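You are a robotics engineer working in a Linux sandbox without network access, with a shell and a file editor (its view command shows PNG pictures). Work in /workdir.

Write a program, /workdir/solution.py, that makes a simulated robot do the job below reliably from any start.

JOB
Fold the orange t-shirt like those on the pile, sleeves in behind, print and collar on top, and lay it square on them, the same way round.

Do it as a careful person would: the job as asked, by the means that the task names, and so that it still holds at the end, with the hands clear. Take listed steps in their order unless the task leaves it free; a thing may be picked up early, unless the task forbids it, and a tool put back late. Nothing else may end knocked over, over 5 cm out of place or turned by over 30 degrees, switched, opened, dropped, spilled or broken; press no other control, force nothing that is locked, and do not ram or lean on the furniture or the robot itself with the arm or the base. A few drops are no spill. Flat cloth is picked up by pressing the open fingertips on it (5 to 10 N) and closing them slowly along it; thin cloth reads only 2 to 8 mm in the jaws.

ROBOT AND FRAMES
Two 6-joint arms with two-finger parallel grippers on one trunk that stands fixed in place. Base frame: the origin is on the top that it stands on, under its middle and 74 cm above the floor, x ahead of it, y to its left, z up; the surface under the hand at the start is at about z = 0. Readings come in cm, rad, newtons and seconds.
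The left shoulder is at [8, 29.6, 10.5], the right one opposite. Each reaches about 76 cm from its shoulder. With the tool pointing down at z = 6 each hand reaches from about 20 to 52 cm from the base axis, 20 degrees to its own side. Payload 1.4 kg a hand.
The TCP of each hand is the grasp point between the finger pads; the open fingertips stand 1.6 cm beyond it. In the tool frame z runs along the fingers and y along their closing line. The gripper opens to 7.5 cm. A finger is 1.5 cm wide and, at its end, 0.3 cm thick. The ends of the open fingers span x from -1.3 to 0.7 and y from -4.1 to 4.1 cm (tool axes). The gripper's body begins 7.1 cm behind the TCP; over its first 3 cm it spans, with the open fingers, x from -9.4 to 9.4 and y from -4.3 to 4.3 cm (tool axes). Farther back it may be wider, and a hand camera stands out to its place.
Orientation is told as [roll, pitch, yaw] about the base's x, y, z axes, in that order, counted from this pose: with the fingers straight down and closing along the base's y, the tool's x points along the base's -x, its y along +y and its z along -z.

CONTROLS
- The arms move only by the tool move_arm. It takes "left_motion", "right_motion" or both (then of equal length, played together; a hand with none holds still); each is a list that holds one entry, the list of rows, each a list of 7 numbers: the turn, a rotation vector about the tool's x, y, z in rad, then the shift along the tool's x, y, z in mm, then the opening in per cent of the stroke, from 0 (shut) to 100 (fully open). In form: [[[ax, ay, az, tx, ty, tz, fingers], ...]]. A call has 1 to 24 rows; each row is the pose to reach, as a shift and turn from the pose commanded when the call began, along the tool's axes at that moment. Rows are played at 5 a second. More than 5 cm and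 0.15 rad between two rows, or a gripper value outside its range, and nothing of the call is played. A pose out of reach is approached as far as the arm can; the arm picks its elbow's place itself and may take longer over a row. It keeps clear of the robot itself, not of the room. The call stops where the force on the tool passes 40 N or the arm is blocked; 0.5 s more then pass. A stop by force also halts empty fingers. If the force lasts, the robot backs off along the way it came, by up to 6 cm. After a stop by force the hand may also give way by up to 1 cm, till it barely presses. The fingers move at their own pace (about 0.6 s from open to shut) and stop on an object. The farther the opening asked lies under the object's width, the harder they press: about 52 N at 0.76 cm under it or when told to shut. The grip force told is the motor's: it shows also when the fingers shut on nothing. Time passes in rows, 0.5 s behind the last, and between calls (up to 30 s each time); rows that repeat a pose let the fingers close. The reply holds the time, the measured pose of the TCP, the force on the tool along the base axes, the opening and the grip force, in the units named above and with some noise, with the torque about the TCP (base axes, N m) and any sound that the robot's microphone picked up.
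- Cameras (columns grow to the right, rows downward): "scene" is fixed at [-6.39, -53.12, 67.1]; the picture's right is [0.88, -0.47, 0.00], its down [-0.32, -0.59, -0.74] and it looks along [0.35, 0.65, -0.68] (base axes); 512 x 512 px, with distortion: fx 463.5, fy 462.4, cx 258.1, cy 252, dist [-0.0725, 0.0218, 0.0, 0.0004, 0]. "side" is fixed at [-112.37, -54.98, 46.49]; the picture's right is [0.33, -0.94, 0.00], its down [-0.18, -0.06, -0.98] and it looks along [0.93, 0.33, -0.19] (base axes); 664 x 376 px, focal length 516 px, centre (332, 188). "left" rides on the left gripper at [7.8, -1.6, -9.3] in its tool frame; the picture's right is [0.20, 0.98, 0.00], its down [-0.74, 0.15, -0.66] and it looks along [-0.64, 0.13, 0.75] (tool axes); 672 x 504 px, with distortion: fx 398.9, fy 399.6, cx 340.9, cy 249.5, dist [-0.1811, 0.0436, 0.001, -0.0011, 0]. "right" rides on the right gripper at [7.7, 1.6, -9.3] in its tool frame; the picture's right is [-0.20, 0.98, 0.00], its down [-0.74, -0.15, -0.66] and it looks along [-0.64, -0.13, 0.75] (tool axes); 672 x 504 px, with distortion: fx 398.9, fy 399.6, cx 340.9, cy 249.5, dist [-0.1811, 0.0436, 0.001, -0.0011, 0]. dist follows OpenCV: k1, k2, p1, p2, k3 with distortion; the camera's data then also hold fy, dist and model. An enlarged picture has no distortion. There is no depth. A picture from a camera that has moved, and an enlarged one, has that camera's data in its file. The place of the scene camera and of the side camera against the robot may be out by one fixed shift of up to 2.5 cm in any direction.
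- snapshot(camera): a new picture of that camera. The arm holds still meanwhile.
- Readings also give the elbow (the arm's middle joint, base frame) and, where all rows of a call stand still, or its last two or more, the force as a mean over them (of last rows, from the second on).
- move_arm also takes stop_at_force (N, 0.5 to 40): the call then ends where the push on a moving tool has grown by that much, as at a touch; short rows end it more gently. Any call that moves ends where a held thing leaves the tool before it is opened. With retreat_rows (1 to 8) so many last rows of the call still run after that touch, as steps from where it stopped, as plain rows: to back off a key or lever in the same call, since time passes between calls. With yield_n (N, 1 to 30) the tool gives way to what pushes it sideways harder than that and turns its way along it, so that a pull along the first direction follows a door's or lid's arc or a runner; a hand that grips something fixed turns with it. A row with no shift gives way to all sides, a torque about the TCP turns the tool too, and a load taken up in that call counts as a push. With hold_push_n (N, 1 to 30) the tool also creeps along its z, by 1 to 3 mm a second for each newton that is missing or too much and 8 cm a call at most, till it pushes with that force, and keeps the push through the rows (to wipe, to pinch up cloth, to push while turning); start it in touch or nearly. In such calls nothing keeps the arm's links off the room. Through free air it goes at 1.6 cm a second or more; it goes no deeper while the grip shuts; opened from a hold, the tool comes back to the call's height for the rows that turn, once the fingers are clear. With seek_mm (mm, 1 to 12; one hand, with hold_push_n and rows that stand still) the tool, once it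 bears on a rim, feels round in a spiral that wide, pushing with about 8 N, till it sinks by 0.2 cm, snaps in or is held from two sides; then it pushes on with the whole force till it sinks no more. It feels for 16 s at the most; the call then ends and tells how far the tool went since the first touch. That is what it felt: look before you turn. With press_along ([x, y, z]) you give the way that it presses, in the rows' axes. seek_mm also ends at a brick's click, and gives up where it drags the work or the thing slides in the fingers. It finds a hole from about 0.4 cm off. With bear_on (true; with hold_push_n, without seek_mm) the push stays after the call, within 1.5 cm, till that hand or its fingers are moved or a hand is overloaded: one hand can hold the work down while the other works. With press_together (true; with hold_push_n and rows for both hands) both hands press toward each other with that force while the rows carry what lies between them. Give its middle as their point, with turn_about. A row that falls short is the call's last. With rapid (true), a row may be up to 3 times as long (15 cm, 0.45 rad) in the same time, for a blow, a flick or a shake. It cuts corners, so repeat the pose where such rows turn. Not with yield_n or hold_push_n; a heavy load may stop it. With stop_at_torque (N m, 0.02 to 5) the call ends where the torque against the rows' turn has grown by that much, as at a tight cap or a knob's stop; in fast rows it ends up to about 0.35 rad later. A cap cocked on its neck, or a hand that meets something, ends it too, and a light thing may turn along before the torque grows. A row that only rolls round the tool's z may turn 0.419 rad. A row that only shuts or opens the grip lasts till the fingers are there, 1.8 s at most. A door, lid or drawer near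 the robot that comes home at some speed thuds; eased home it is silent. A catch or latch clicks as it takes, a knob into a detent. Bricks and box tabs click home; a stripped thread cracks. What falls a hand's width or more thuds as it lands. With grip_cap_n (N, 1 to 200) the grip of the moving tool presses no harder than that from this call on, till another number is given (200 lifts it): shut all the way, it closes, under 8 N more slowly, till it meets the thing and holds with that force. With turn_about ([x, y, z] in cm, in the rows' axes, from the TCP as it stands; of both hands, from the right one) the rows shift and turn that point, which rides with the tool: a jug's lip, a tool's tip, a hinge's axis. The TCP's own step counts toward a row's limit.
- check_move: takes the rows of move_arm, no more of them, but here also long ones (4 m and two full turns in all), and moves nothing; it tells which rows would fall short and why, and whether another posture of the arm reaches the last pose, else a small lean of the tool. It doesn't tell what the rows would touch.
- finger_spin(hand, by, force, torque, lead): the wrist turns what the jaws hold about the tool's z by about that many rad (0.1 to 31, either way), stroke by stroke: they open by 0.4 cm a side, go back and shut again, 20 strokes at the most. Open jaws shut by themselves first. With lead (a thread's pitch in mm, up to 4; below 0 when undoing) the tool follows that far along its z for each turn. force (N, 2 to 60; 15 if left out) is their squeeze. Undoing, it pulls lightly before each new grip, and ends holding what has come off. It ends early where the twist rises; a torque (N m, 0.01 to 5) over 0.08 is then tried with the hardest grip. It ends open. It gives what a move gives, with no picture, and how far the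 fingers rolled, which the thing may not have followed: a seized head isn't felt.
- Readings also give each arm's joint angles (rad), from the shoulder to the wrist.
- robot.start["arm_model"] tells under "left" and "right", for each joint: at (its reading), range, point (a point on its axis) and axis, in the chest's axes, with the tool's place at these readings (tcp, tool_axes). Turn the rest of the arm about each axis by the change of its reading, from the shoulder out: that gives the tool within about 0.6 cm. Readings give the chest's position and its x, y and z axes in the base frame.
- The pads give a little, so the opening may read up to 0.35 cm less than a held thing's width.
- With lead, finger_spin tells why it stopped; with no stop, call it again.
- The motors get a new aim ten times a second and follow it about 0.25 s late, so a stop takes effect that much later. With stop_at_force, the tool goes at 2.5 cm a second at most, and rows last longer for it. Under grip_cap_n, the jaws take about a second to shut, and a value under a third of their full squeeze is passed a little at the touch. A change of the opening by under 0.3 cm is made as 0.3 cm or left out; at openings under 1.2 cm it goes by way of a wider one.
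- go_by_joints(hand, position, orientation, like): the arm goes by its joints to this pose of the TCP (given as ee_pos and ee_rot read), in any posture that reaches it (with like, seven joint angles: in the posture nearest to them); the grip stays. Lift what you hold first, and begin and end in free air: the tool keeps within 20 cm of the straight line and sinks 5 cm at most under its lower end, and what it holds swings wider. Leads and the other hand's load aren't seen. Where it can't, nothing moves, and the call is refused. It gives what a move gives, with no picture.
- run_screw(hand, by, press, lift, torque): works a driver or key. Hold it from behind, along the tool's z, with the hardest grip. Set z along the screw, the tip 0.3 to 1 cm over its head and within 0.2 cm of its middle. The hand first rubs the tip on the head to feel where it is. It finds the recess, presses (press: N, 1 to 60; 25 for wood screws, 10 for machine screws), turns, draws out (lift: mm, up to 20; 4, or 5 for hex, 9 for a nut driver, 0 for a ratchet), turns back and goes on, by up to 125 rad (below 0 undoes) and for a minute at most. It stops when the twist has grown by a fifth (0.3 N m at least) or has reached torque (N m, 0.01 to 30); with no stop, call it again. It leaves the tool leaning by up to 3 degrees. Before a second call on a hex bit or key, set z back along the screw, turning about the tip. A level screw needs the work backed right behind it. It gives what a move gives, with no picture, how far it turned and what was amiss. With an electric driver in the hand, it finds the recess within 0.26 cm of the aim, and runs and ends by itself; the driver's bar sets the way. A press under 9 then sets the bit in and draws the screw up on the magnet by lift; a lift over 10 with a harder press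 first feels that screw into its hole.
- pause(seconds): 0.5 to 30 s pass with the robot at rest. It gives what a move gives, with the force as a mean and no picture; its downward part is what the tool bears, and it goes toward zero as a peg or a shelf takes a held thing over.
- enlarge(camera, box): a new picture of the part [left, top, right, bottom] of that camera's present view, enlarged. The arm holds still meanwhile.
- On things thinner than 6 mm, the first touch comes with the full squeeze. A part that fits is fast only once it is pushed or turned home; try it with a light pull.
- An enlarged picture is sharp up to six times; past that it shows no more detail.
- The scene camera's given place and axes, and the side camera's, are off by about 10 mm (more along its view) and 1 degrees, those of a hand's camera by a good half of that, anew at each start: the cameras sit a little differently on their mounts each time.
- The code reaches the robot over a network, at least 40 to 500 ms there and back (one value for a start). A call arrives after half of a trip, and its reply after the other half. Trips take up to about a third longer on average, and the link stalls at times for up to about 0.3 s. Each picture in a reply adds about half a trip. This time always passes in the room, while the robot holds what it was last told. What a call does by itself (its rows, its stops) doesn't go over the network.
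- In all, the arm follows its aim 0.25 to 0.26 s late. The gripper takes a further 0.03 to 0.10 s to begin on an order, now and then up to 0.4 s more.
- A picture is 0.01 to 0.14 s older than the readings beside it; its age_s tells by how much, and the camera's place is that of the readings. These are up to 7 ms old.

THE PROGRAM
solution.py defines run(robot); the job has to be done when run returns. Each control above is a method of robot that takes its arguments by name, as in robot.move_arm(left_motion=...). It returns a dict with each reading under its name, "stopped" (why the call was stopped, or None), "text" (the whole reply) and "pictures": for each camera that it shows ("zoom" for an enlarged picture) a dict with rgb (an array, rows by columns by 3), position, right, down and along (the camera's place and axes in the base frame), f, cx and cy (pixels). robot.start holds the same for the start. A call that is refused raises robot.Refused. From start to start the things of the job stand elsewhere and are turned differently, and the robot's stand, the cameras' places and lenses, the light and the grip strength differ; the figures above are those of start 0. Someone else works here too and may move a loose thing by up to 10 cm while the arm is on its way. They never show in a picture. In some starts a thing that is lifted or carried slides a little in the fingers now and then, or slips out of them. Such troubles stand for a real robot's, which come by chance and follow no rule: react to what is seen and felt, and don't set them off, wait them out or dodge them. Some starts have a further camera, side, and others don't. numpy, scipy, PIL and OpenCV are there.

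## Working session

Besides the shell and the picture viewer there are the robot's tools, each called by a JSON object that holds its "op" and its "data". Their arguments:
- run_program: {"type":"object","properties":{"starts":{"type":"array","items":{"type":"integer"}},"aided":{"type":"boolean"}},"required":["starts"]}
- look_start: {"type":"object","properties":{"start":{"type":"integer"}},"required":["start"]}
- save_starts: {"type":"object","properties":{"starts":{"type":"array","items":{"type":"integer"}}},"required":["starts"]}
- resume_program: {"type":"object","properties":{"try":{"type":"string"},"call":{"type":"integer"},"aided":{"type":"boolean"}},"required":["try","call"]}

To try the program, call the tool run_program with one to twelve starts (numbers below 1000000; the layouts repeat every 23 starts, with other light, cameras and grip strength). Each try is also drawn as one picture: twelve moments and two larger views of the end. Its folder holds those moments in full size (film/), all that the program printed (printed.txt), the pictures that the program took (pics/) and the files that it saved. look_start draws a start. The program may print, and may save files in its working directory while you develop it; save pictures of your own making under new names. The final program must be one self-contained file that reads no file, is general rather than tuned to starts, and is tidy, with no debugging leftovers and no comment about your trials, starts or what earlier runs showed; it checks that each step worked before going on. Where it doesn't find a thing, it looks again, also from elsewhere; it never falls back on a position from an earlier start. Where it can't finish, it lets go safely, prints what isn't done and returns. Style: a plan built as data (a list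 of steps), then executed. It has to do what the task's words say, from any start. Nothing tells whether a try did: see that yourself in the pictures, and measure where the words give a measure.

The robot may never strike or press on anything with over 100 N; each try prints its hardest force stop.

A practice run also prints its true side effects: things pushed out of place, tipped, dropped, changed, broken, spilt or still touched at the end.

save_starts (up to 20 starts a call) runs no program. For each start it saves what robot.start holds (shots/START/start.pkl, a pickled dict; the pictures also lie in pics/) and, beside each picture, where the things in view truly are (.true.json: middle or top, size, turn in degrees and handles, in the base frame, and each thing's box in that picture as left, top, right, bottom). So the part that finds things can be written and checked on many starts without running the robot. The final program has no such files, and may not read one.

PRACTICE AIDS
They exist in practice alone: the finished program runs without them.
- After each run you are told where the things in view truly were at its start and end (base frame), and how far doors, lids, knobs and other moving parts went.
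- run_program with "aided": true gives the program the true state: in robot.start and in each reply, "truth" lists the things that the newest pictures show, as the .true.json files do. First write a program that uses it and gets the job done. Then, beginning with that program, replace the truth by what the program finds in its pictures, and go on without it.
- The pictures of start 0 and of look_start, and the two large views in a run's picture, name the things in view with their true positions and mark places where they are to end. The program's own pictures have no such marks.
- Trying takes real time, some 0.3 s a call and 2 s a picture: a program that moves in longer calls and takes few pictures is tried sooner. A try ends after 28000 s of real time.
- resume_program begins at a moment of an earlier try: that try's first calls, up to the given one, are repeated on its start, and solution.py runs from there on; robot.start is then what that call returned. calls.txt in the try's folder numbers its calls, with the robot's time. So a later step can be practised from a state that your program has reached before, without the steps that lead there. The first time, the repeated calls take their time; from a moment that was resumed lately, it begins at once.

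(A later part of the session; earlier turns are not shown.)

```bash
cd /workdir && cat src/dev2.py; cat sheet.py seq.py st.py; ls; ls runs 2>/dev/null | tail -20
```

```text
# ---- development only
import os, pickle, time, traceback, re, sys
np.set_printoptions(precision=1, suppress=True, linewidth=200)
class Spy:
    def __init__(s, robot):
        s.r = robot; s.start = robot.start; s.Refused = robot.Refused; s.n = -1; s.t0 = time.time(); s.f = open("dev.txt", "w", buffering=1); s.g = open("brief.txt", "w", buffering=1); s.tag = ""
        s.truth = None; s.piles = []; s.t = 0; s.keep("start", {}, robot.start); s.looks = 0; s.begin = s.t
    def keep(s, name, k, r):
        r2 = dict(r); r2["pictures"] = {c: {**p, "rgb": None} for c, p in (r.get("pictures") or {}).items()}
        for c, p in (r.get("pictures") or {}).items():
            if name in ("start", "snapshot", "enlarge"): r2["pictures"][c]["png"] = cv2.imencode(".png", np.ascontiguousarray(p["rgb"]), [cv2.IMWRITE_PNG_COMPRESSION, 1])[1]
        if "arms" in vars(s): r2["state"] = {n: dict(getattr(s.arms, n)) for n in ("command", "joints", "lead", "bias", "opening")}
        with open("log.pkl", "ab") as f: pickle.dump((name, k, r2, s.tag), f)
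        s.n += 1; s.t = r.get("t", s.t)
        if name == "pause": s.pause_at = s.n
        T = r.get("truth") or []
        for t in T:
            if "neck" in t: s.truth = t
        if [t for t in T if "yaw" in t]: s.piles = [t for t in T if "yaw" in t]
    def say(s, *a): print(*a, file=s.f); print(*a, file=s.g)
    def __getattr__(s, name):
        def call(**k):
            r = getattr(s.r, name)(**k); s.keep(name, k, r)
            f = lambda v: "(%.1f,%.1f,%.1f)" % tuple(v)
            line = f"#{s.n} {s.tag} {name[:4]} real={time.time()-s.t0:.0f}"
            if "t" in r: line += f" t={r['t']:.1f}"
            for h in HANDS:
                if h + "_motion" in k:
                    s.arms.reading = r; m = s.arms.measured(h)[0]; e = m - s.arms.pose(h)[0]
                    line += f" {h[0].upper()}{len(k[h+'_motion'][0])}{f(m)} e{f(e)} F{f(r[h+'_force'])} w{r[h+'_width']}"
            odd = [l for l in r["text"].split("\n") if "out of reach" in l or "sound" in l or "heard" in l]
            if odd or r["stopped"]: s.say(line, r["stopped"] or "", *odd)
            else: print(line, file=s.f)
            return r
        return call
def draw(shirt, name, marks=(), lines=(), text=""):
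    g = Grid(shirt.centre, *((20, 0.1) if shirt.height > 1 else (36, 0.18))); acc = 0; ws = 1e-12; height = shirt.height + 0.5
    for v in shirt.views:
        w = (v.steepness(g) ** 6 * (v.from_above(v.clear, g, height) > 0.99))[..., None]; acc = acc + w * v.from_above(v.rgb, g, height); ws = ws + w
    im = np.ascontiguousarray((acc / ws)[::-1, ::-1, ::-1].astype(np.uint8)); n = len(im) - 1
    px = lambda p: (n - ((np.asarray(p)[..., :2] - g.corner) / g.cell)[..., ::-1]).round().astype(np.int32)
    for p in px(shirt.rim[::6]): cv2.circle(im, tuple(map(int, p)), 0, (0, 255, 255), -1)
    for l in lines: cv2.polylines(im, [px(l)], True, (255, 255, 0), 1)
    for t, p in marks: cv2.circle(im, tuple(map(int, px(p))), 2, (255, 0, 0), -1); cv2.putText(im, t, tuple(map(int, px(p) + 3)), 0, 0.5, (255, 0, 0), 1 + t.isupper())
    cv2.putText(im, text, (3, n - 6), 0, 0.6, (0, 255, 0), 2)
    cv2.imwrite(name, im)
class Enough(Exception): pass
LIMIT, REAL, BASE, SNAP = 9999, 3000, None, True
KEEP = ("free_place", "last_held", "form", "shape", "width", "places", "packet", "untangled", "laid", "height", "balked", "hands", "side_on_top")
_run, _Job, _possible, _holds, _pinch, _release = run, Job, possible, holds, pinch, release
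def picture(job, marks=(), text=""):
    r = SPY; t = r.truth; p = job.room.pile
    draw(job.shirt, "top%02d.png" % (r.looks - 1), list(marks) + (list(zip("hhssn", t["own_corners"] + [t["neck"]])) if t else []),
         [square_on(p, p.size).on_table(CORNERS * p.size)] + ([job.form.handles] if job.packet and len(job.form.handles) == 4 else []), text)
class Job(_Job):
    def __init__(s, robot):
        global JOB, BASE
        JOB = s; now = robot.start
        if isinstance(BASE, list):
            def off(b): o = pickle.load(open("/workdir/runs/%s/state%02d.pkl" % b, "rb"))["arms"]["command"]; return sum(np.linalg.norm(o[h][0] - now[h + "_ee_pos"]) for h in HANDS)
            BASE = min(BASE, key=off); robot.say("BASE", BASE)
        if BASE: old = pickle.load(open("/workdir/runs/%s/state%02d.pkl" % BASE, "rb")); robot.start = old["start"]
        super().__init__(robot); robot.arms = s.arms
        if BASE:
            s.old = old; s.arms.reading = now; vars(s.arms).update(old["arms"]); s.eyes.mount_error = old["mount"]
            s.room.walls, s.room.edges = old["walls"]; s.room.pile = Pile(*old["pile"]); vars(s).update(thaw(old["job"]))
            if isinstance(s.packet, tuple): s.packet = None
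    def explore(s):
        SPY.tag = "survey"
        if BASE:
            views = [View.__new__(View) for _ in s.old["views"]]
            for v, o in zip(views, s.old["views"]): vars(v).update(o)
            h = s.old["height"]; p = s.room.pile; SPY.looks = 1
            s.shirt = Outline(views, Grid(p.centre, 32, 0.25), None, h) if h > p.top else Outline(views, Grid((28, 0), 58, 0.25), p, h)
            return
        super().explore(); room = s.room
        SPY.say("SURVEY", [(round(np.degrees(bearing(n))), float(o)) for n, o in room.walls + room.edges], *["%s %.0f %s %d %d" % (h[1], c, p.origin, np.degrees(p.collar), p.sense) for c, p, h in {q[2]: q for q in s.places[::-1]}.values()])
    def look(s, expected):
        r = SPY; r.tag = "look%d" % r.looks; super().look(expected); r.tag = "work"; t = r.truth; p = s.room.pile; o = s.shirt
        r.say("LOOK %d @%d t=%.0f real=%.0f cpu=%.0f area %.0f print %.0f views %d" % (r.looks, r.pause_at, r.t, time.time() - r.t0, time.process_time(), o.area, o.print_area, len(o.views)))
        if p is not getattr(s, "told", None):
            s.told = p; r.say("   pile", p.centre, "%.1f" % (np.degrees(p.collar) - 90), p.size, "%.1f" % p.top, "true", *[(q["centre"][:2], q["yaw"]) for q in r.piles])
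        if not s.packet and s.height > 1 and t: r.say("   TRUE hem, sleeves", *s.shape.on_shirt(np.array(t["own_corners"])), "neck", s.shape.on_shirt(np.array(t["neck"])), "corners", *s.shape.on_shirt(np.array(t["corners"])), "top", t["top_z"])
        if s.packet and t and r.piles:
            q = r.piles[0]; ax = heading(np.radians(q["yaw"] + np.array([0, 90]))); L = lambda v: (np.array(v)[..., :2] - q["centre"][:2]) @ ax.T
            r.say("   TRUE corners", *L(t["corners"]), "neck", L(t["neck"]), "top", t["top_z"], "piles", *[(q["centre"][:2], q["yaw"]) for q in r.piles])
        start = dict(r.start); start["pictures"] = {c: {**q, "rgb": None} for c, q in start["pictures"].items()}
        pickle.dump({"start": start, "arms": {n: getattr(s.arms, n) for n in ("command", "joints", "lead", "bias", "opening", "misread")}, "mount": s.eyes.mount_error, "walls": (s.room.walls, s.room.edges),
                     "pile": (p.centre, p.collar, p.size, p.top), "job": freeze({k: getattr(s, k) for k in KEEP}), "height": o.height, "truth": t, "piles": r.piles, "call": r.pause_at,
                     "views": [{k: x for k, x in vars(v).items() if k not in ("green", "warmth")} for v in o.views]}, open("state%02d.pkl" % r.looks, "wb"))
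        pickle.dump(dict(mask=np.packbits(o.mask), pr=np.packbits(o.print), truth=t, piles=r.piles, shape=o.mask.shape), open("mask%02d.pkl" % r.looks, "wb"))
        r.looks += 1; picture(s)
    def attempt(s, proposals):
        if SPY.t - SPY.begin > LIMIT or time.time() - SPY.t0 > REAL: raise Enough()
        s.misses = 0; made = super().attempt(proposals)
        if not made: SPY.say("   NO MOVE after", s.misses)
        return made
def freeze(x):
    if isinstance(x, Placement): return ("P", x.origin, x.collar, x.sense)
    if isinstance(x, Form): return ("F", freeze(x.shape), x.size, x.handles, x.marks)
    if isinstance(x, dict): return {k: freeze(v) for k, v in x.items()}
    return type(x)(freeze(v) for v in x) if isinstance(x, (list, tuple)) else x
def thaw(x):
    if isinstance(x, tuple) and isinstance(x[0], str) and x[0] in "PF": return (Placement if x[0] == "P" else Form)(*thaw(x[1:]))
    if isinstance(x, dict): return {k: thaw(v) for k, v in x.items()}
    return type(x)(thaw(v) for v in x) if isinstance(x, (list, tuple)) else x
class Named(list): pass
def named(f):
    def g(*a, **k):
        o = Named(f(*a, **k)); o.name = f.__name__ + "/" + sys._getframe(1).f_code.co_name
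        o.info = " ".join("%s %d %d" % (x.origin, np.degrees(x.collar), x.sense) if isinstance(x, Placement) else str(x) for x in a if isinstance(x, (Placement, tuple, float))); return o
    return g
for _n in "lay_out side_fold half_fold drag delivery".split(): globals()[_n] = named(globals()[_n])
def possible(room, options):
    m = _possible(room, options)
    if not m or sys._getframe(1).f_code.co_name != "attempt": JOB.misses = getattr(JOB, "misses", 0) + 1; return m
    SPY.say("  >", options.name, options.info, "cost %.1f after %d" % (m.cost, JOB.misses), *[h[0].upper() + str(g.point) for h, g in m.grips.items()])
    if options.name[:3] != "lay": SPY.say("   turn/miss/lean", *["%.0f/%.0f/%.0f" % tuple(np.degrees([g.path[-1][3], Rotation.from_matrix(m.route.wishes[-1, i].T @ pose_of(h, m.route.ways[h][-1])[1]).as_rotvec()[2], np.arccos(-pose_of(h, m.postures[h][2])[1][2, 2])])) for i, (h, g) in enumerate(m.grips.items())])
    picture(JOB, [(h[0].upper(), g.point) for h, g in m.grips.items()], options.name); JOB.doing = options.name
    return m
def holds(job, step):
    ok = _holds(job, step)
    if step.check is is_packet and job.shirt.height < 2:
        o = job.shirt; sh, size = o.rectangle(job.shape); m = find_marks(o.views, sh, 2.5)
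        SPY.say("   packet", size, "fill %.2f beyond %.1f" % (o.area / size.prod(), (np.abs(sh.on_shirt(o.rim) - [0, size[1] / 2]) - size / 2).max()), *(() if m is None else (*sh.on_shirt(m), "crease %.1f" % crease_area(o.views, sh, size, m[1]))))
    if step.check is is_stacked and job.packet:
        SPY.say("   stack", *[np.round(x, 1) for x in vars(as_stacked).pop("info", ())])
        if ok: p = job.room.pile; SPY.say("   seen corners", *(job.form.handles - p.centre) @ p.axes.T, "marks", *(job.form.shape.on_table(job.form.marks) - p.centre) @ p.axes.T)
    if ok: f = job.form; SPY.say("   ok", step.check.__name__, f.shape.origin, "%.0f" % np.degrees(f.shape.collar), f.size); picture(job, text=step.check.__name__)
    return ok
_open_sides = open_sides
def open_sides(shirt):
    r = _open_sides(shirt); t = SPY.truth
    if r: SPY.say("   sides", *["%.2f n%.0f" % (sc, np.linalg.norm(side.on_shirt(np.array(t["neck"])) - [0, 45.5]) if t else 0) for sc, side in r])
    return r
def snap(*cams):
    for c in cams:
        if SNAP: SPY.snapshot(camera=c)
def pinch(arms, move):
    _pinch(arms, move); SPY.say("   widths", *[arms.width(h) for h in move.grips])
    if JOB.doing[:4] in ("half", "deli") or JOB.packet: snap(*move.grips)
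def release(arms, hands):
    if JOB.doing[:7] == "lay_out" and len(hands) == 2: SPY.say("   span %.1f" % np.linalg.norm(arms.pose("left")[0] - arms.pose("right")[0]))
    if JOB.doing[:4] in ("half", "deli"): snap(*hands)
    _release(arms, hands)
STEP, BACK = 0, True
def run(robot):
    global SPY, print
    if STEP:
        code = open("/workdir/src/pb_plan.py").read(); code = code[code.index("def execute"):code.index("def run")]
        exec(code.replace("    done = 0\n", "    done = steps_done(job, plan, STEP)\n").replace("yield done", "yield done\n        if not done and not BACK: raise Enough()"), globals())
    SPY = Spy(robot); _p = print
    def print(*a, **k):
        if "file" in k: _p(*a, **k)
        else: SPY.say("  !!", *a)
    try: _run(SPY)
    except Enough: SPY.say("ENOUGH")
    except Exception: SPY.say(traceback.format_exc())
# sheet.py RUN size cols starts(with optional :a-b)
import sys,glob,cv2,numpy as np
sz,cols=int(sys.argv[2]),int(sys.argv[3]); I=[]
for a in sys.argv[4:]:
    k,_,r=a.partition(':'); lo,_,hi=(r or '0-99').partition('-'); hi=hi or lo
    for f in sorted(glob.glob('runs/%s_start%s/top*.png'%(sys.argv[1],k))):
        n=int(f.split('top')[1][:-4])
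        if int(lo)<=n<=int(hi): im=cv2.resize(cv2.imread(f),(sz,sz),interpolation=cv2.INTER_AREA); cv2.putText(im,'%s.%d'%(k,n),(2,12),0,0.45,(0,255,255),1); I.append(im)
while len(I)%cols: I.append(0*I[0])
cv2.imwrite('v/m.png',np.vstack([np.hstack(I[i:i+cols]) for i in range(0,len(I),cols)]))
import sys,glob,re
ab={'lay_out/string_out':'S','lay_out/stretch':'X','lay_out/lay_by_side':'T','drag/fetch':'fetch','drag/slide':'slide','side_fold/fold':'FOLD','half_fold/fold':'HALF','delivery/<lambda>':'DELIVER','drag/here_or_elsewhere':'slide','drag/square_up':'NUDGE'}
for d in sorted(glob.glob('runs/%s_start*'%sys.argv[1]),key=lambda d:int(d.split('start')[1])):
    k=int(d.split('start')[1]); o='%d(L%d):'%(k,k%23); n=0
    for l in open(d+'/brief.txt'):
        w=l.split()
        if not w: continue
        if w[0]=='LOOK': n=int(w[1]); real=w[4]
        elif w[0]=='>': o+=' %d%s'%(n,ab.get(w[1],w[1].split('/')[0]))
        elif w[0]=='span': o+='%.0f'%float(w[1])
        elif w[0]=='sides': o+=' (%s%s)'%(w[1][2:],w[2])
        elif w[0]=='ok': o+=' ['+w[1][3:]+']'
        elif w[0]=='!!': o+=' !'+l.split(':')[-1].strip()[:22].replace(' ','_')
        elif w[0] in('NO','Traceback'): o+=' '+w[0]
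    print(o,real)
from lib import *
import pickle,glob,re,os
np.set_printoptions(precision=1, suppress=True, linewidth=200)
def load(d,n):
    o=pickle.load(open('runs/%s/state%02d.pkl'%(d,n),'rb'))
    views=[View.__new__(View) for _ in o['views']]
    for v,x in zip(views,o['views']): vars(v).update(x)
    p=Pile(*o['pile']); h=o['height']
    s=Outline(views,Grid(p.centre,32,0.25),None,h) if h>p.top else Outline(views,Grid((28,0),58,0.25),p,h)
    return o,s
def from_mask(mask,pr,grid):
    s=Outline.__new__(Outline); s.grid=grid; s.mask=mask; s.print=pr; s.print_area=pr.sum()*grid.cell**2; s.height=0.4
    s.area,s.centre=mask.sum()*grid.cell**2,grid.points[mask].mean(0)
    s.depth=grid.cell*(ndimage.distance_transform_edt(mask)-ndimage.distance_transform_edt(~mask))
    s.outward=-unit(np.stack(np.gradient(ndimage.gaussian_filter(s.depth,0.6/grid.cell)),-1)+1e-9)
    rim=max(cv2.findContours(mask.astype(np.uint8),cv2.RETR_EXTERNAL,cv2.CHAIN_APPROX_NONE)[0],key=len)
    s.rim=grid.points[rim[:,0,1],rim[:,0,0]]; return s
G=Grid((28,0),58,0.25)
def moves(d):
    out={}; n=None
    for l in open('runs/%s/brief.txt'%d):
        m=re.match(r'LOOK (\d+)',l)
        if m: n=int(m.group(1)); out[n]=dict(name='-',grips={},broke=False,line='')
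        if l.startswith('  >'): out[n].update(name=l.split()[1],line=l,grips={h:np.array(list(map(float,p.split()))) for h,p in re.findall(r' ([LR])\[([^\]]*)\]',l)})
        if l.startswith('   PARAM'): out[n]['P']=eval(l[9:])
        if l.startswith('  !!') and n is not None: out[n]['broke']=True
    return out
def states(run):
    f='cache/st_%s.pkl'%run
    if not os.path.exists(f):
        R=[]
        for d in sorted([os.path.basename(d) for d in glob.glob('runs/%s_start*'%run)],key=lambda d:int(d.split('start')[1])):
            M=moves(d)
            for n in M:
                if n and M[n-1]['broke'] and M[n]['broke']: continue
                if os.path.exists('runs/%s/mask%02d.pkl'%(d,n)):
                    o=pickle.load(open('runs/%s/mask%02d.pkl'%(d,n),'rb'))
                    if o['shape']==G.points.shape[:2]: R.append(dict(o,d=d,n=n,by=M.get(n-1),next=M[n]))
                    continue
                o,s=load(d,n)
                if s.grid.points.shape!=G.points.shape: continue
                R.append(dict(d=d,n=n,mask=np.packbits(s.mask),pr=np.packbits(s.print),truth=o['truth'],by=M.get(n-1),next=M[n]))
        pickle.dump(R,open(f,'wb'))
    return pickle.load(open(f,'rb'))
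def outline(r):
    sh=G.points.shape[:2]; u=lambda m:np.unpackbits(m)[:sh[0]*sh[1]].reshape(sh).astype(bool)
    return from_mask(u(r['mask']),u(r['pr']),G)
def room_for(o):
    room=Room(); room.walls,room.edges=o['walls']; room.pile=Pile(*o['pile']); return room
def thaw(x):
    if isinstance(x, tuple) and isinstance(x[0], str) and x[0] in "PF": return (Placement if x[0] == "P" else Form)(*thaw(x[1:]))
    if isinstance(x, dict): return {k: thaw(v) for k, v in x.items()}
    return type(x)(thaw(v) for v in x) if isinstance(x, (list, tuple)) else x
def job_for(d,n):
    o,s=load(d,n); job=Job.__new__(Job); job.room=room_for(o); job.shirt=s; job.random=np.random.default_rng(0); vars(job).update(thaw(o['job'])); job.o=o; return job
an1.py
build.sh
cache
cal0.py
dry.py
dry2.py
dry3.py
dry4.py
e40.py
e41.py
e42.py
e43.py
e44.py
e45.py
e46.py
e47.py
e48.py
e49.py
e50.py
ed.py
fake.py
k0.py
k1.py
lg.py
lib.py
lv.py
m23.py
maps.py
mont.py
outl.py
pairs.py
pics
probe_samples.pkl
rooms.py
runs
seg.py
seq.py
sfm1.py
sfm2.py
sfm3.py
sfm4.py
sfm5.py
sheet.py
shots
sim.py
solution.py
src
src_v1
src_v2
src_v3
src_v4
src_v5
src_v6
src_v7
src_v8
st.py
start0
sv.py
t1.py
t10.py
t11.py
t12.py
t13.py
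t14.py
t15.py
t16.py
t17.py
t18.py
t19.py
t2.py
t20.py
t21.py
t22.py
t23.py
t24.py
t25.py
t26.py
t27.py
t28.py
t29.py
t3.py
t30.py
t31.py
t32.py
t33.py
t34.py
t35.py
t4.py
t5.py
t6.py
t7.py
t8.py
t9.py
tk.py
tl.py
tr.py
tv.py
u1.py
u10.py
u11.py
u12.py
u13.py
u14.py
u15.py
u16.py
u17.py
u18.py
u19.py
u2.py
u20.py
u21.py
u22.py
u23.py
u24.py
u25.py
u26.py
u27.py
u28.py
u29.py
u3.py
u30.py
u4.py
u5.py
u6.py
u7.py
u8.py
u9.py
v
why.py
038_start92
038_start93
038_start95
038_start97
038_start98
039_start106
040_start101
041_start1
042_start415
042_start416
042_start417
042_start418
042_start419
042_start420
042_start423
042_start424
042_start426
042_start431
042_start432
042_start435
```

```bash
cd /workdir && python3 seq.py 042
```

```text
415(L1): 0S 1S 2X !a_pinch_took_too_littl44 3X49 4X53 (69n4) 5T41 (84n2) 6T42 [half_open] 7FOLD [strip] 8slide [strip] 9HALF [packet] 10slide [packet] 12delivery [stacked] 13NUDGE 13NUDGE [stacked] 14NUDGE 14NUDGE [stacked] 15NUDGE [square] !!!_The_shirt_is_folded real=2183
416(L2): 0S 1S 2X45 (85n1) 3T41 (76n2) 4T43 (84n3) 5T42 (79n1) 6S 7S 8X44 9X54 (82n2) 10T44 (91n1) 11T41 (90n1) 12T41 [half_open] 13FOLD [strip] 14slide [strip] 15HALF [packet] 16delivery !a_pinch_took_too_littl [packet] 17delivery [stacked] 18NUDGE [stacked] 19NUDGE [square] !!!_The_shirt_is_folded real=2736
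417(L3): 0S 1S 2X42 (62n2) 3T42 [half_open] 4FOLD [strip] 5slide [strip] 6HALF [packet] 8slide [packet] 9delivery !a_pinch_took_too_littl 11S 12S 13X48 14X28 15X52 (88n2) 16T46 (92n1) 17fetch (91n1) 18T43 (88n2) 19T42 [half_open] 20FOLD [strip] 21slide [strip] 22slide [strip] 23HALF 25S 26S 27X48 28X40 (62n8) 29T42 30S 31S !a_pinch_took_too_littl 32S 33X44 34X34 35X !a_pinch_took_too_littl39 36X47 real=3967
418(L4): 0S 1S 2X !a_pinch_took_too_littl39 3X44 4X49 (63n42) 5T42 (71n9) 6S 7S 8X54 (90n2) 9T46 (91n1) 10T42 (87n1) 11T42 (89n1) 12T42 [half_open] 13FOLD [strip] 14slide [strip] 15HALF [packet] 16delivery !a_pinch_took_too_littl [packet] 17delivery [stacked] [square] !!!_The_shirt_is_folded real=2450
419(L5): 0S 1S 2X49 3X53 (79n2) 4T46 (90n1) 5fetch (93n1) 6T42 (92n2) 7T41 [half_open] 8FOLD [strip] 9slide !a_pinch_took_too_littl [strip] 10slide [strip] 11HALF 13S 14S 15X43 (59n22) 16T43 (63n1) 17S 18S 19X54 (83n2) 20T46 (89n1) 21fetch (89n1) 22T42 (89n2) 23T41 (88n2) 24T42 (89n2) 25S 26S 27X47 (60n2) 28X49 29X46 30X49 (59n9) 31T42 real=3981
420(L6): 0S 1S 2X44 (68n2) 3T42 (90n2) 4T41 [half_open] 5FOLD [strip] 6slide 8S 9S 10X41 (77n1) 11T43 (85n0) 12T42 (90n1) 13T41 (90n1) 14T41 (93n1) 15T41 (89n2) 16S 17S 18X49 19X48 (66n44) 20T45 (75n3) 21fetch (76n4) 22T44 (76n2) 23S 24S 25X !a_pinch_took_too_littl35 26X41 (77n1) 27fetch 28X50 29X53 real=4001
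423(L9): 0S 1S 2X45 3X48 (60n36) 4T46 (88n1) 5T45 (84n1) 6T42 (83n1) 7S 8S 9X52 (65n2) 10T45 (77n1) 11T42 (79n1) 12S 13S 14X52 15X49 16X52 17X54 18X50 19X54 20X52 21S 22S 23X51 24X54 (74n3) 25T45 (89n1) 26T43 (81n0) 27T42 (84n2) 28S 29S 30X49 31X49 32X50 real=4005
424(L10): 0S 1S 2X44 3X54 (81n2) 4fetch (79n2) 5T43 (64n1) 6S 7S 8X48 9X53 (89n2) 10T45 (91n1) 11T42 (88n2) 12T42 (88n1) 13T42 (88n3) 14S 15S 16X48 17X46 (71n2) 18T42 (88n1) 19T42 (89n1) 20T42 (90n1) 21T42 [half_open] 22FOLD [strip] 23HALF [packet] 24slide [packet] 26delivery !a_pinch_took_too_littl [packet] 27delivery [stacked] 28NUDGE [stacked] 29NUDGE [square] !!!_The_shirt_is_folded real=3541
426(L12): 0S 1S 2X52 (72n4) 3T42 [half_open] 4FOLD [strip] 5slide [strip] 6slide [strip] 7HALF [packet] NO 8S 9S 10X45 11X53 (88n2) 12T44 (94n1) 13T42 [half_open] 14FOLD [strip] 15slide [strip] 16HALF [packet] NO 17S 18S 19X43 (82n0) 20T41 [half_open] 21FOLD [strip] 22slide [strip] 23HALF [packet] NO 24S 25S 26X51 27X55 real=3908
431(L17): 0S 1S 2X53 (60n2) 3T45 (62n11) 4S 5S 6X !a_pinch_took_too_littl42 7X51 8X53 (60n12) 9T43 10S 11S 12X44 13X47 14X43 15X !a_pinch_took_too_littl35 16X !a_pinch_took_too_littl34 17X31 18X47 (60n0) 19T42 20S 21S 22X47 (63n10) 23T43 24S 25S 26X52 27X54 (82n2) 28T45 (92n2) 29T43 (92n1) 30T43 [half_open] 31FOLD [strip] 32slide 34S 35S real=3995
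432(L18): 0S 1S 2X47 3X52 4X50 5X54 (89n1) 6T47 (90n2) 7fetch (92n2) 8T43 (62n46) 9S 10S 11X53 (81n1) 12T44 (69n3) 13S 14S 15X !a_pinch_took_too_littl43 16X46 17X49 18X28 19S 20S 21X !a_pinch_took_too_littl40 22X48 23X53 24X53 25X !a_pinch_took_too_littl40 26X !a_pinch_took_too_littl39 27X 27X 27X 27X 27X49 (59n1) 28X43 (58n39) 29T47 (85n2) 30fetch (87n2) 31fetch (73n2) 32S 33S 34X46 real=3945
435(L21): 0S 1S 2X50 (79n1) 3T45 (64n8) 4S 5S 6X48 7X53 8X52 9X52 10X52 11X52 12X50 13S 14S 15X41 (74n1) 16T42 (67n1) 17S 18S 19X54 (85n1) 20T45 (92n2) 21T42 [half_open] 22FOLD [strip] 23slide 25S 26S 27X50 (64n4) 28T40 (68n3) 29S 30S 31X44 real=3962
```

```bash
cd /workdir && rm -f v/m.png && python3 sheet.py 042 300 6 420:5-7 431:31-33 435:22-24 417:22-24 419:8-13
```

```text
(no output)
```

View /workdir/v/m.png

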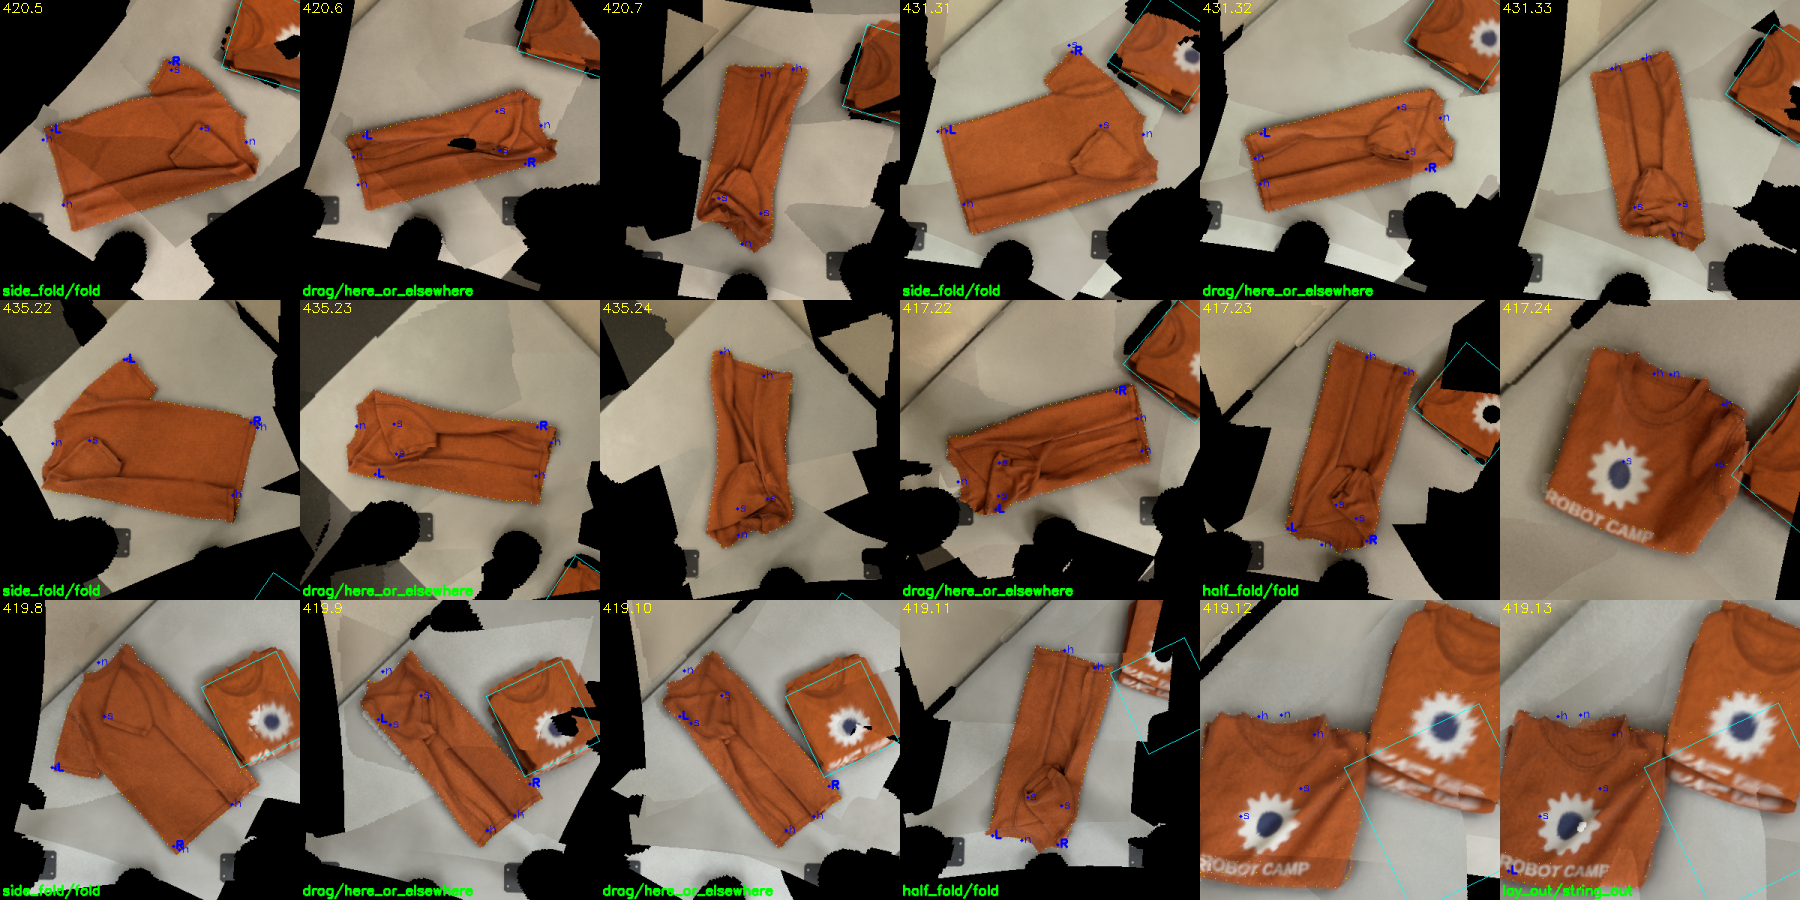

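```bash
cd /workdir && rm -f v/m.png && python3 sheet.py 042 300 6 415:8-9 416:14-15 417:5-6 417:21-22 418:14-15 426:5-6 426:6-7 426:15-16 426:22-23 && for s in 415 416 417 418 419 420 426 431 435; do grep -A3 "drag/here" runs/042_start$s/brief.txt | grep -v "^--" | cut -c1-130 | awk -v s=$s '/drag/{printf "\n%s %s", s, substr($0,28)} /turn/{printf " %s %s", $2,$3} /widths/{printf " w %s %s",$2,$3} /LOOK/{printf " ->%s",$2}'; done
```

```text
415 [40.7 38.3] -122 1 [57.6  8.8] -171 1 cost 0.1 after 10 L[45.1 30.7] R[26.8 -0.6] -50/-2/0 -50/-3/0 w 0.22 0.31 ->9
415 [36.6  6.7] 14 -1 [30.5 15.1] -16 -1 cost 0.5 after 7 R[40.2 -2.6] L[34.9 17.1] -31/-3/8 -31/-1/0 w 0.19 0.29 ->11
416 [ 35.8 -23.7] 118 -1 [ 50.  -13.3] 143 -1 cost 0.2 after 10 R[ 42.3 -15.6] L[25.  16.6] 25/2/0 25/1/0 w 0.22 0.41 ->15
417 [19.6 24.6] -39 -1 [47.8 14.3] -139 -1 cost 1.1 after 3 L[28.2 28.1] R[44.8 -8.1] -100/-2/12 -100/-4/0 w 0.38 0.34 ->6
417 [33.   3.3] 38 -1 [25.6  0.6] 22 -1 cost 0.6 after 2 R[39.3 -3.5] L[27.5 10.9] -17/-6/4 -17/-1/16 w 0.36 0.41 ->9
417 [ 20.2 -22.8] 43 1 [ 28.1 -21. ] 107 1 cost 1.1 after 15 R[ 17.3 -13.8] L[43.8 11.2] 64/4/4 64/-3/20 w 0.36 0.62 ->22
417 [ 28.3 -20.8] 106 1 [55.  -6.5] 165 1 cost 1.2 after 2 R[ 35.5 -14.5] L[ 7.3 14.5] 58/4/0 58/-1/20 w 0.29 0.52 ->23
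418 [ 36.2 -24.1] 119 -1 [ 49.4 -13. ] 142 -1 cost 0.1 after 11 R[ 41.6 -16.4] L[24.6 16.1] 23/2/0 23/3/0 w 0.44 0.48 ->15
419 [ 19.3 -21.9] 41 1 [58.5 -7.5] 166 1 cost 1.4 after 25 R[ 28.2 -25.9] L[43.8 10.4] 125/10/12 125/-2/24 ->10
419 [ 18.9 -21.4] 39 1 [53.4 -6.5] 165 1 cost 1.4 after 2 R[ 27.7 -25.9] L[44.5  9.9] 126/5/12 126/-0/24 w 0.25 0.53 ->11
420 [16.  15.1] -74 1 [56.9 -4.6] -184 1 cost 13.8 after 3 L[25.2 13.3] R[ 18.5 -25.5] -109/-16/8 -109/-98/28 w 0.32 0.37 ->7
426 [20.5 -5.5] 79 -1 [55.2  9.1] 174 -1 cost 15.8 after 4 R[30.  -3.4] L[18.8 36.1] 95/-0/4 95/87/28 w 0.22 0.5 ->6
426 [54.2  8. ] 178 -1 [53.   9.3] 195 -1 cost 0.2 after 2 L[50.5 18. ] R[15.8  0. ] 18/2/8 18/1/8 w 0.24 0.46 ->7
426 [20.6 -5.2] 81 -1 [56.5  9.9] 175 -1 cost 17.3 after 3 R[29.  -2.6] L[17.3 35.9] 95/-3/0 95/99/28 w 0.22 0.31 ->16
426 [28.  42.5] -101 1 [57.4  9.2] -170 1 cost 0.2 after 7 L[36.2 36.9] R[29.5  1.2] -69/-2/0 -69/-3/0 w 0.31 0.36 ->23
431 [16.8 12.5] -75 1 [57.4 -0. ] -165 1 cost 9.9 after 7 L[26.5 10.8] R[ 18.  -28.8] -90/2/4 -90/-70/32 w 0.38 0.42 ->33
435 [21.1 -7.4] 80 -1 [56.7  7.9] 177 -1 cost 14.1 after 3 R[30.5 -4.9] L[19.  33.9] 97/-3/0 97/83/28 w 0.44 0.67 ->24
```

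View /workdir/v/m.png

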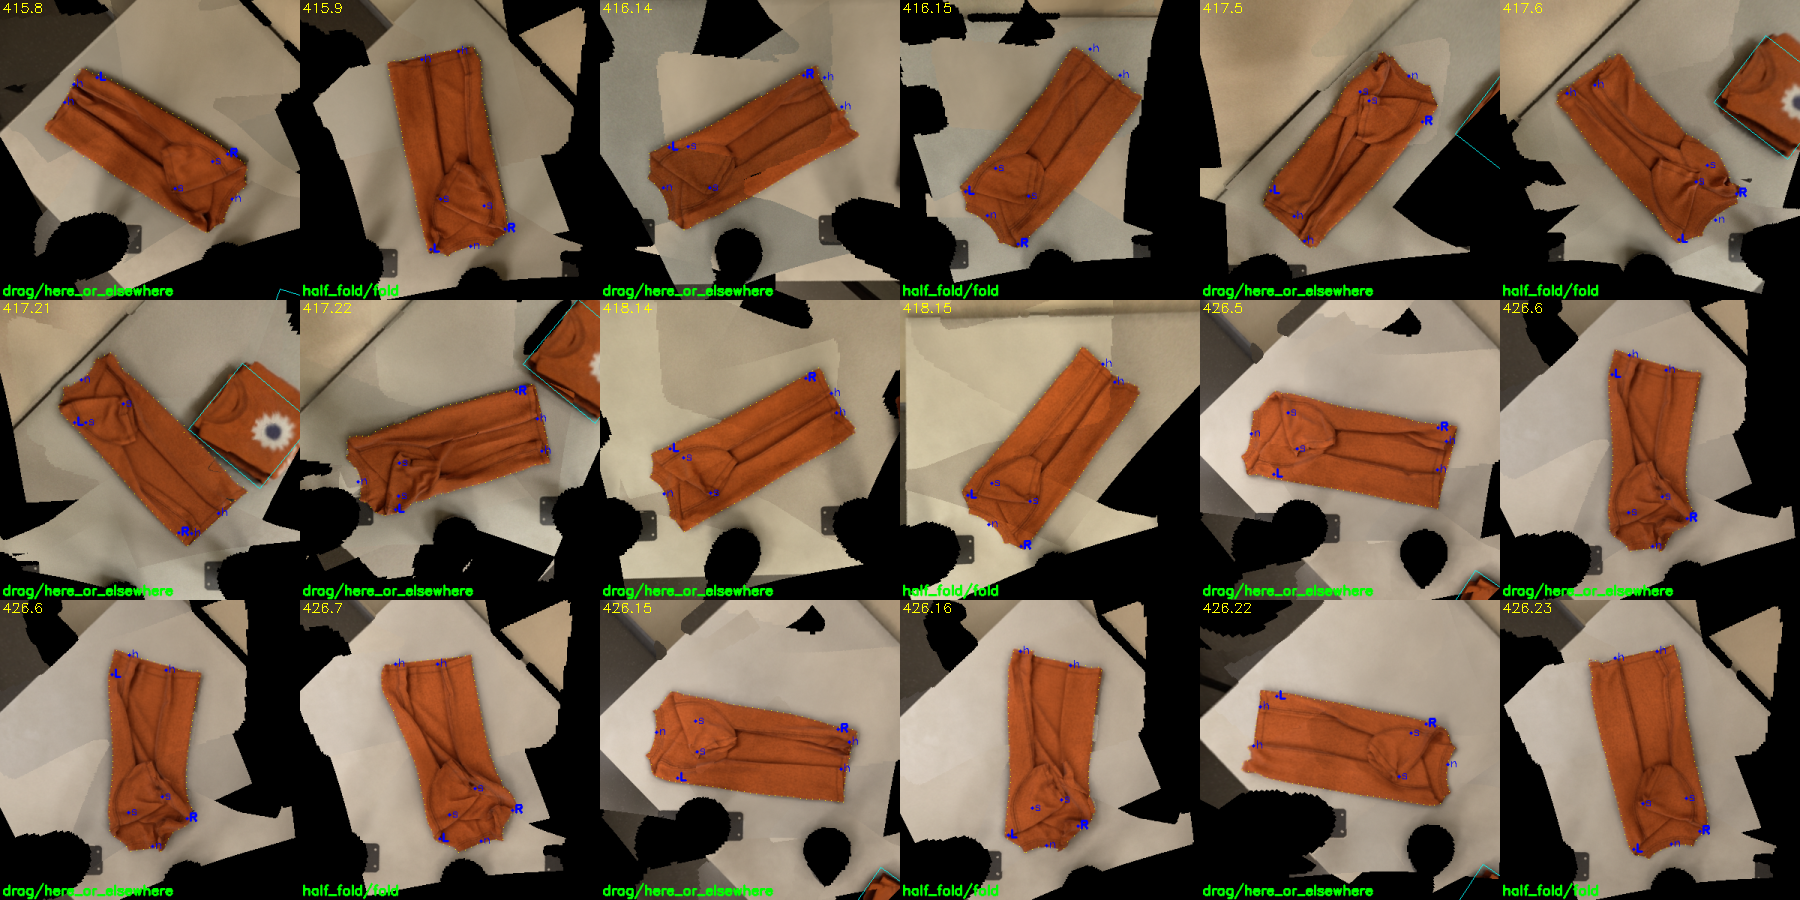

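```bash
cd /workdir && rm -f v/m.png && python3 sheet.py 042 225 8 423:14-21 435:6-13 431:12-19 432:15-18 432:21-24 423:30-33 420:26-29
```

```text
(no output)
```

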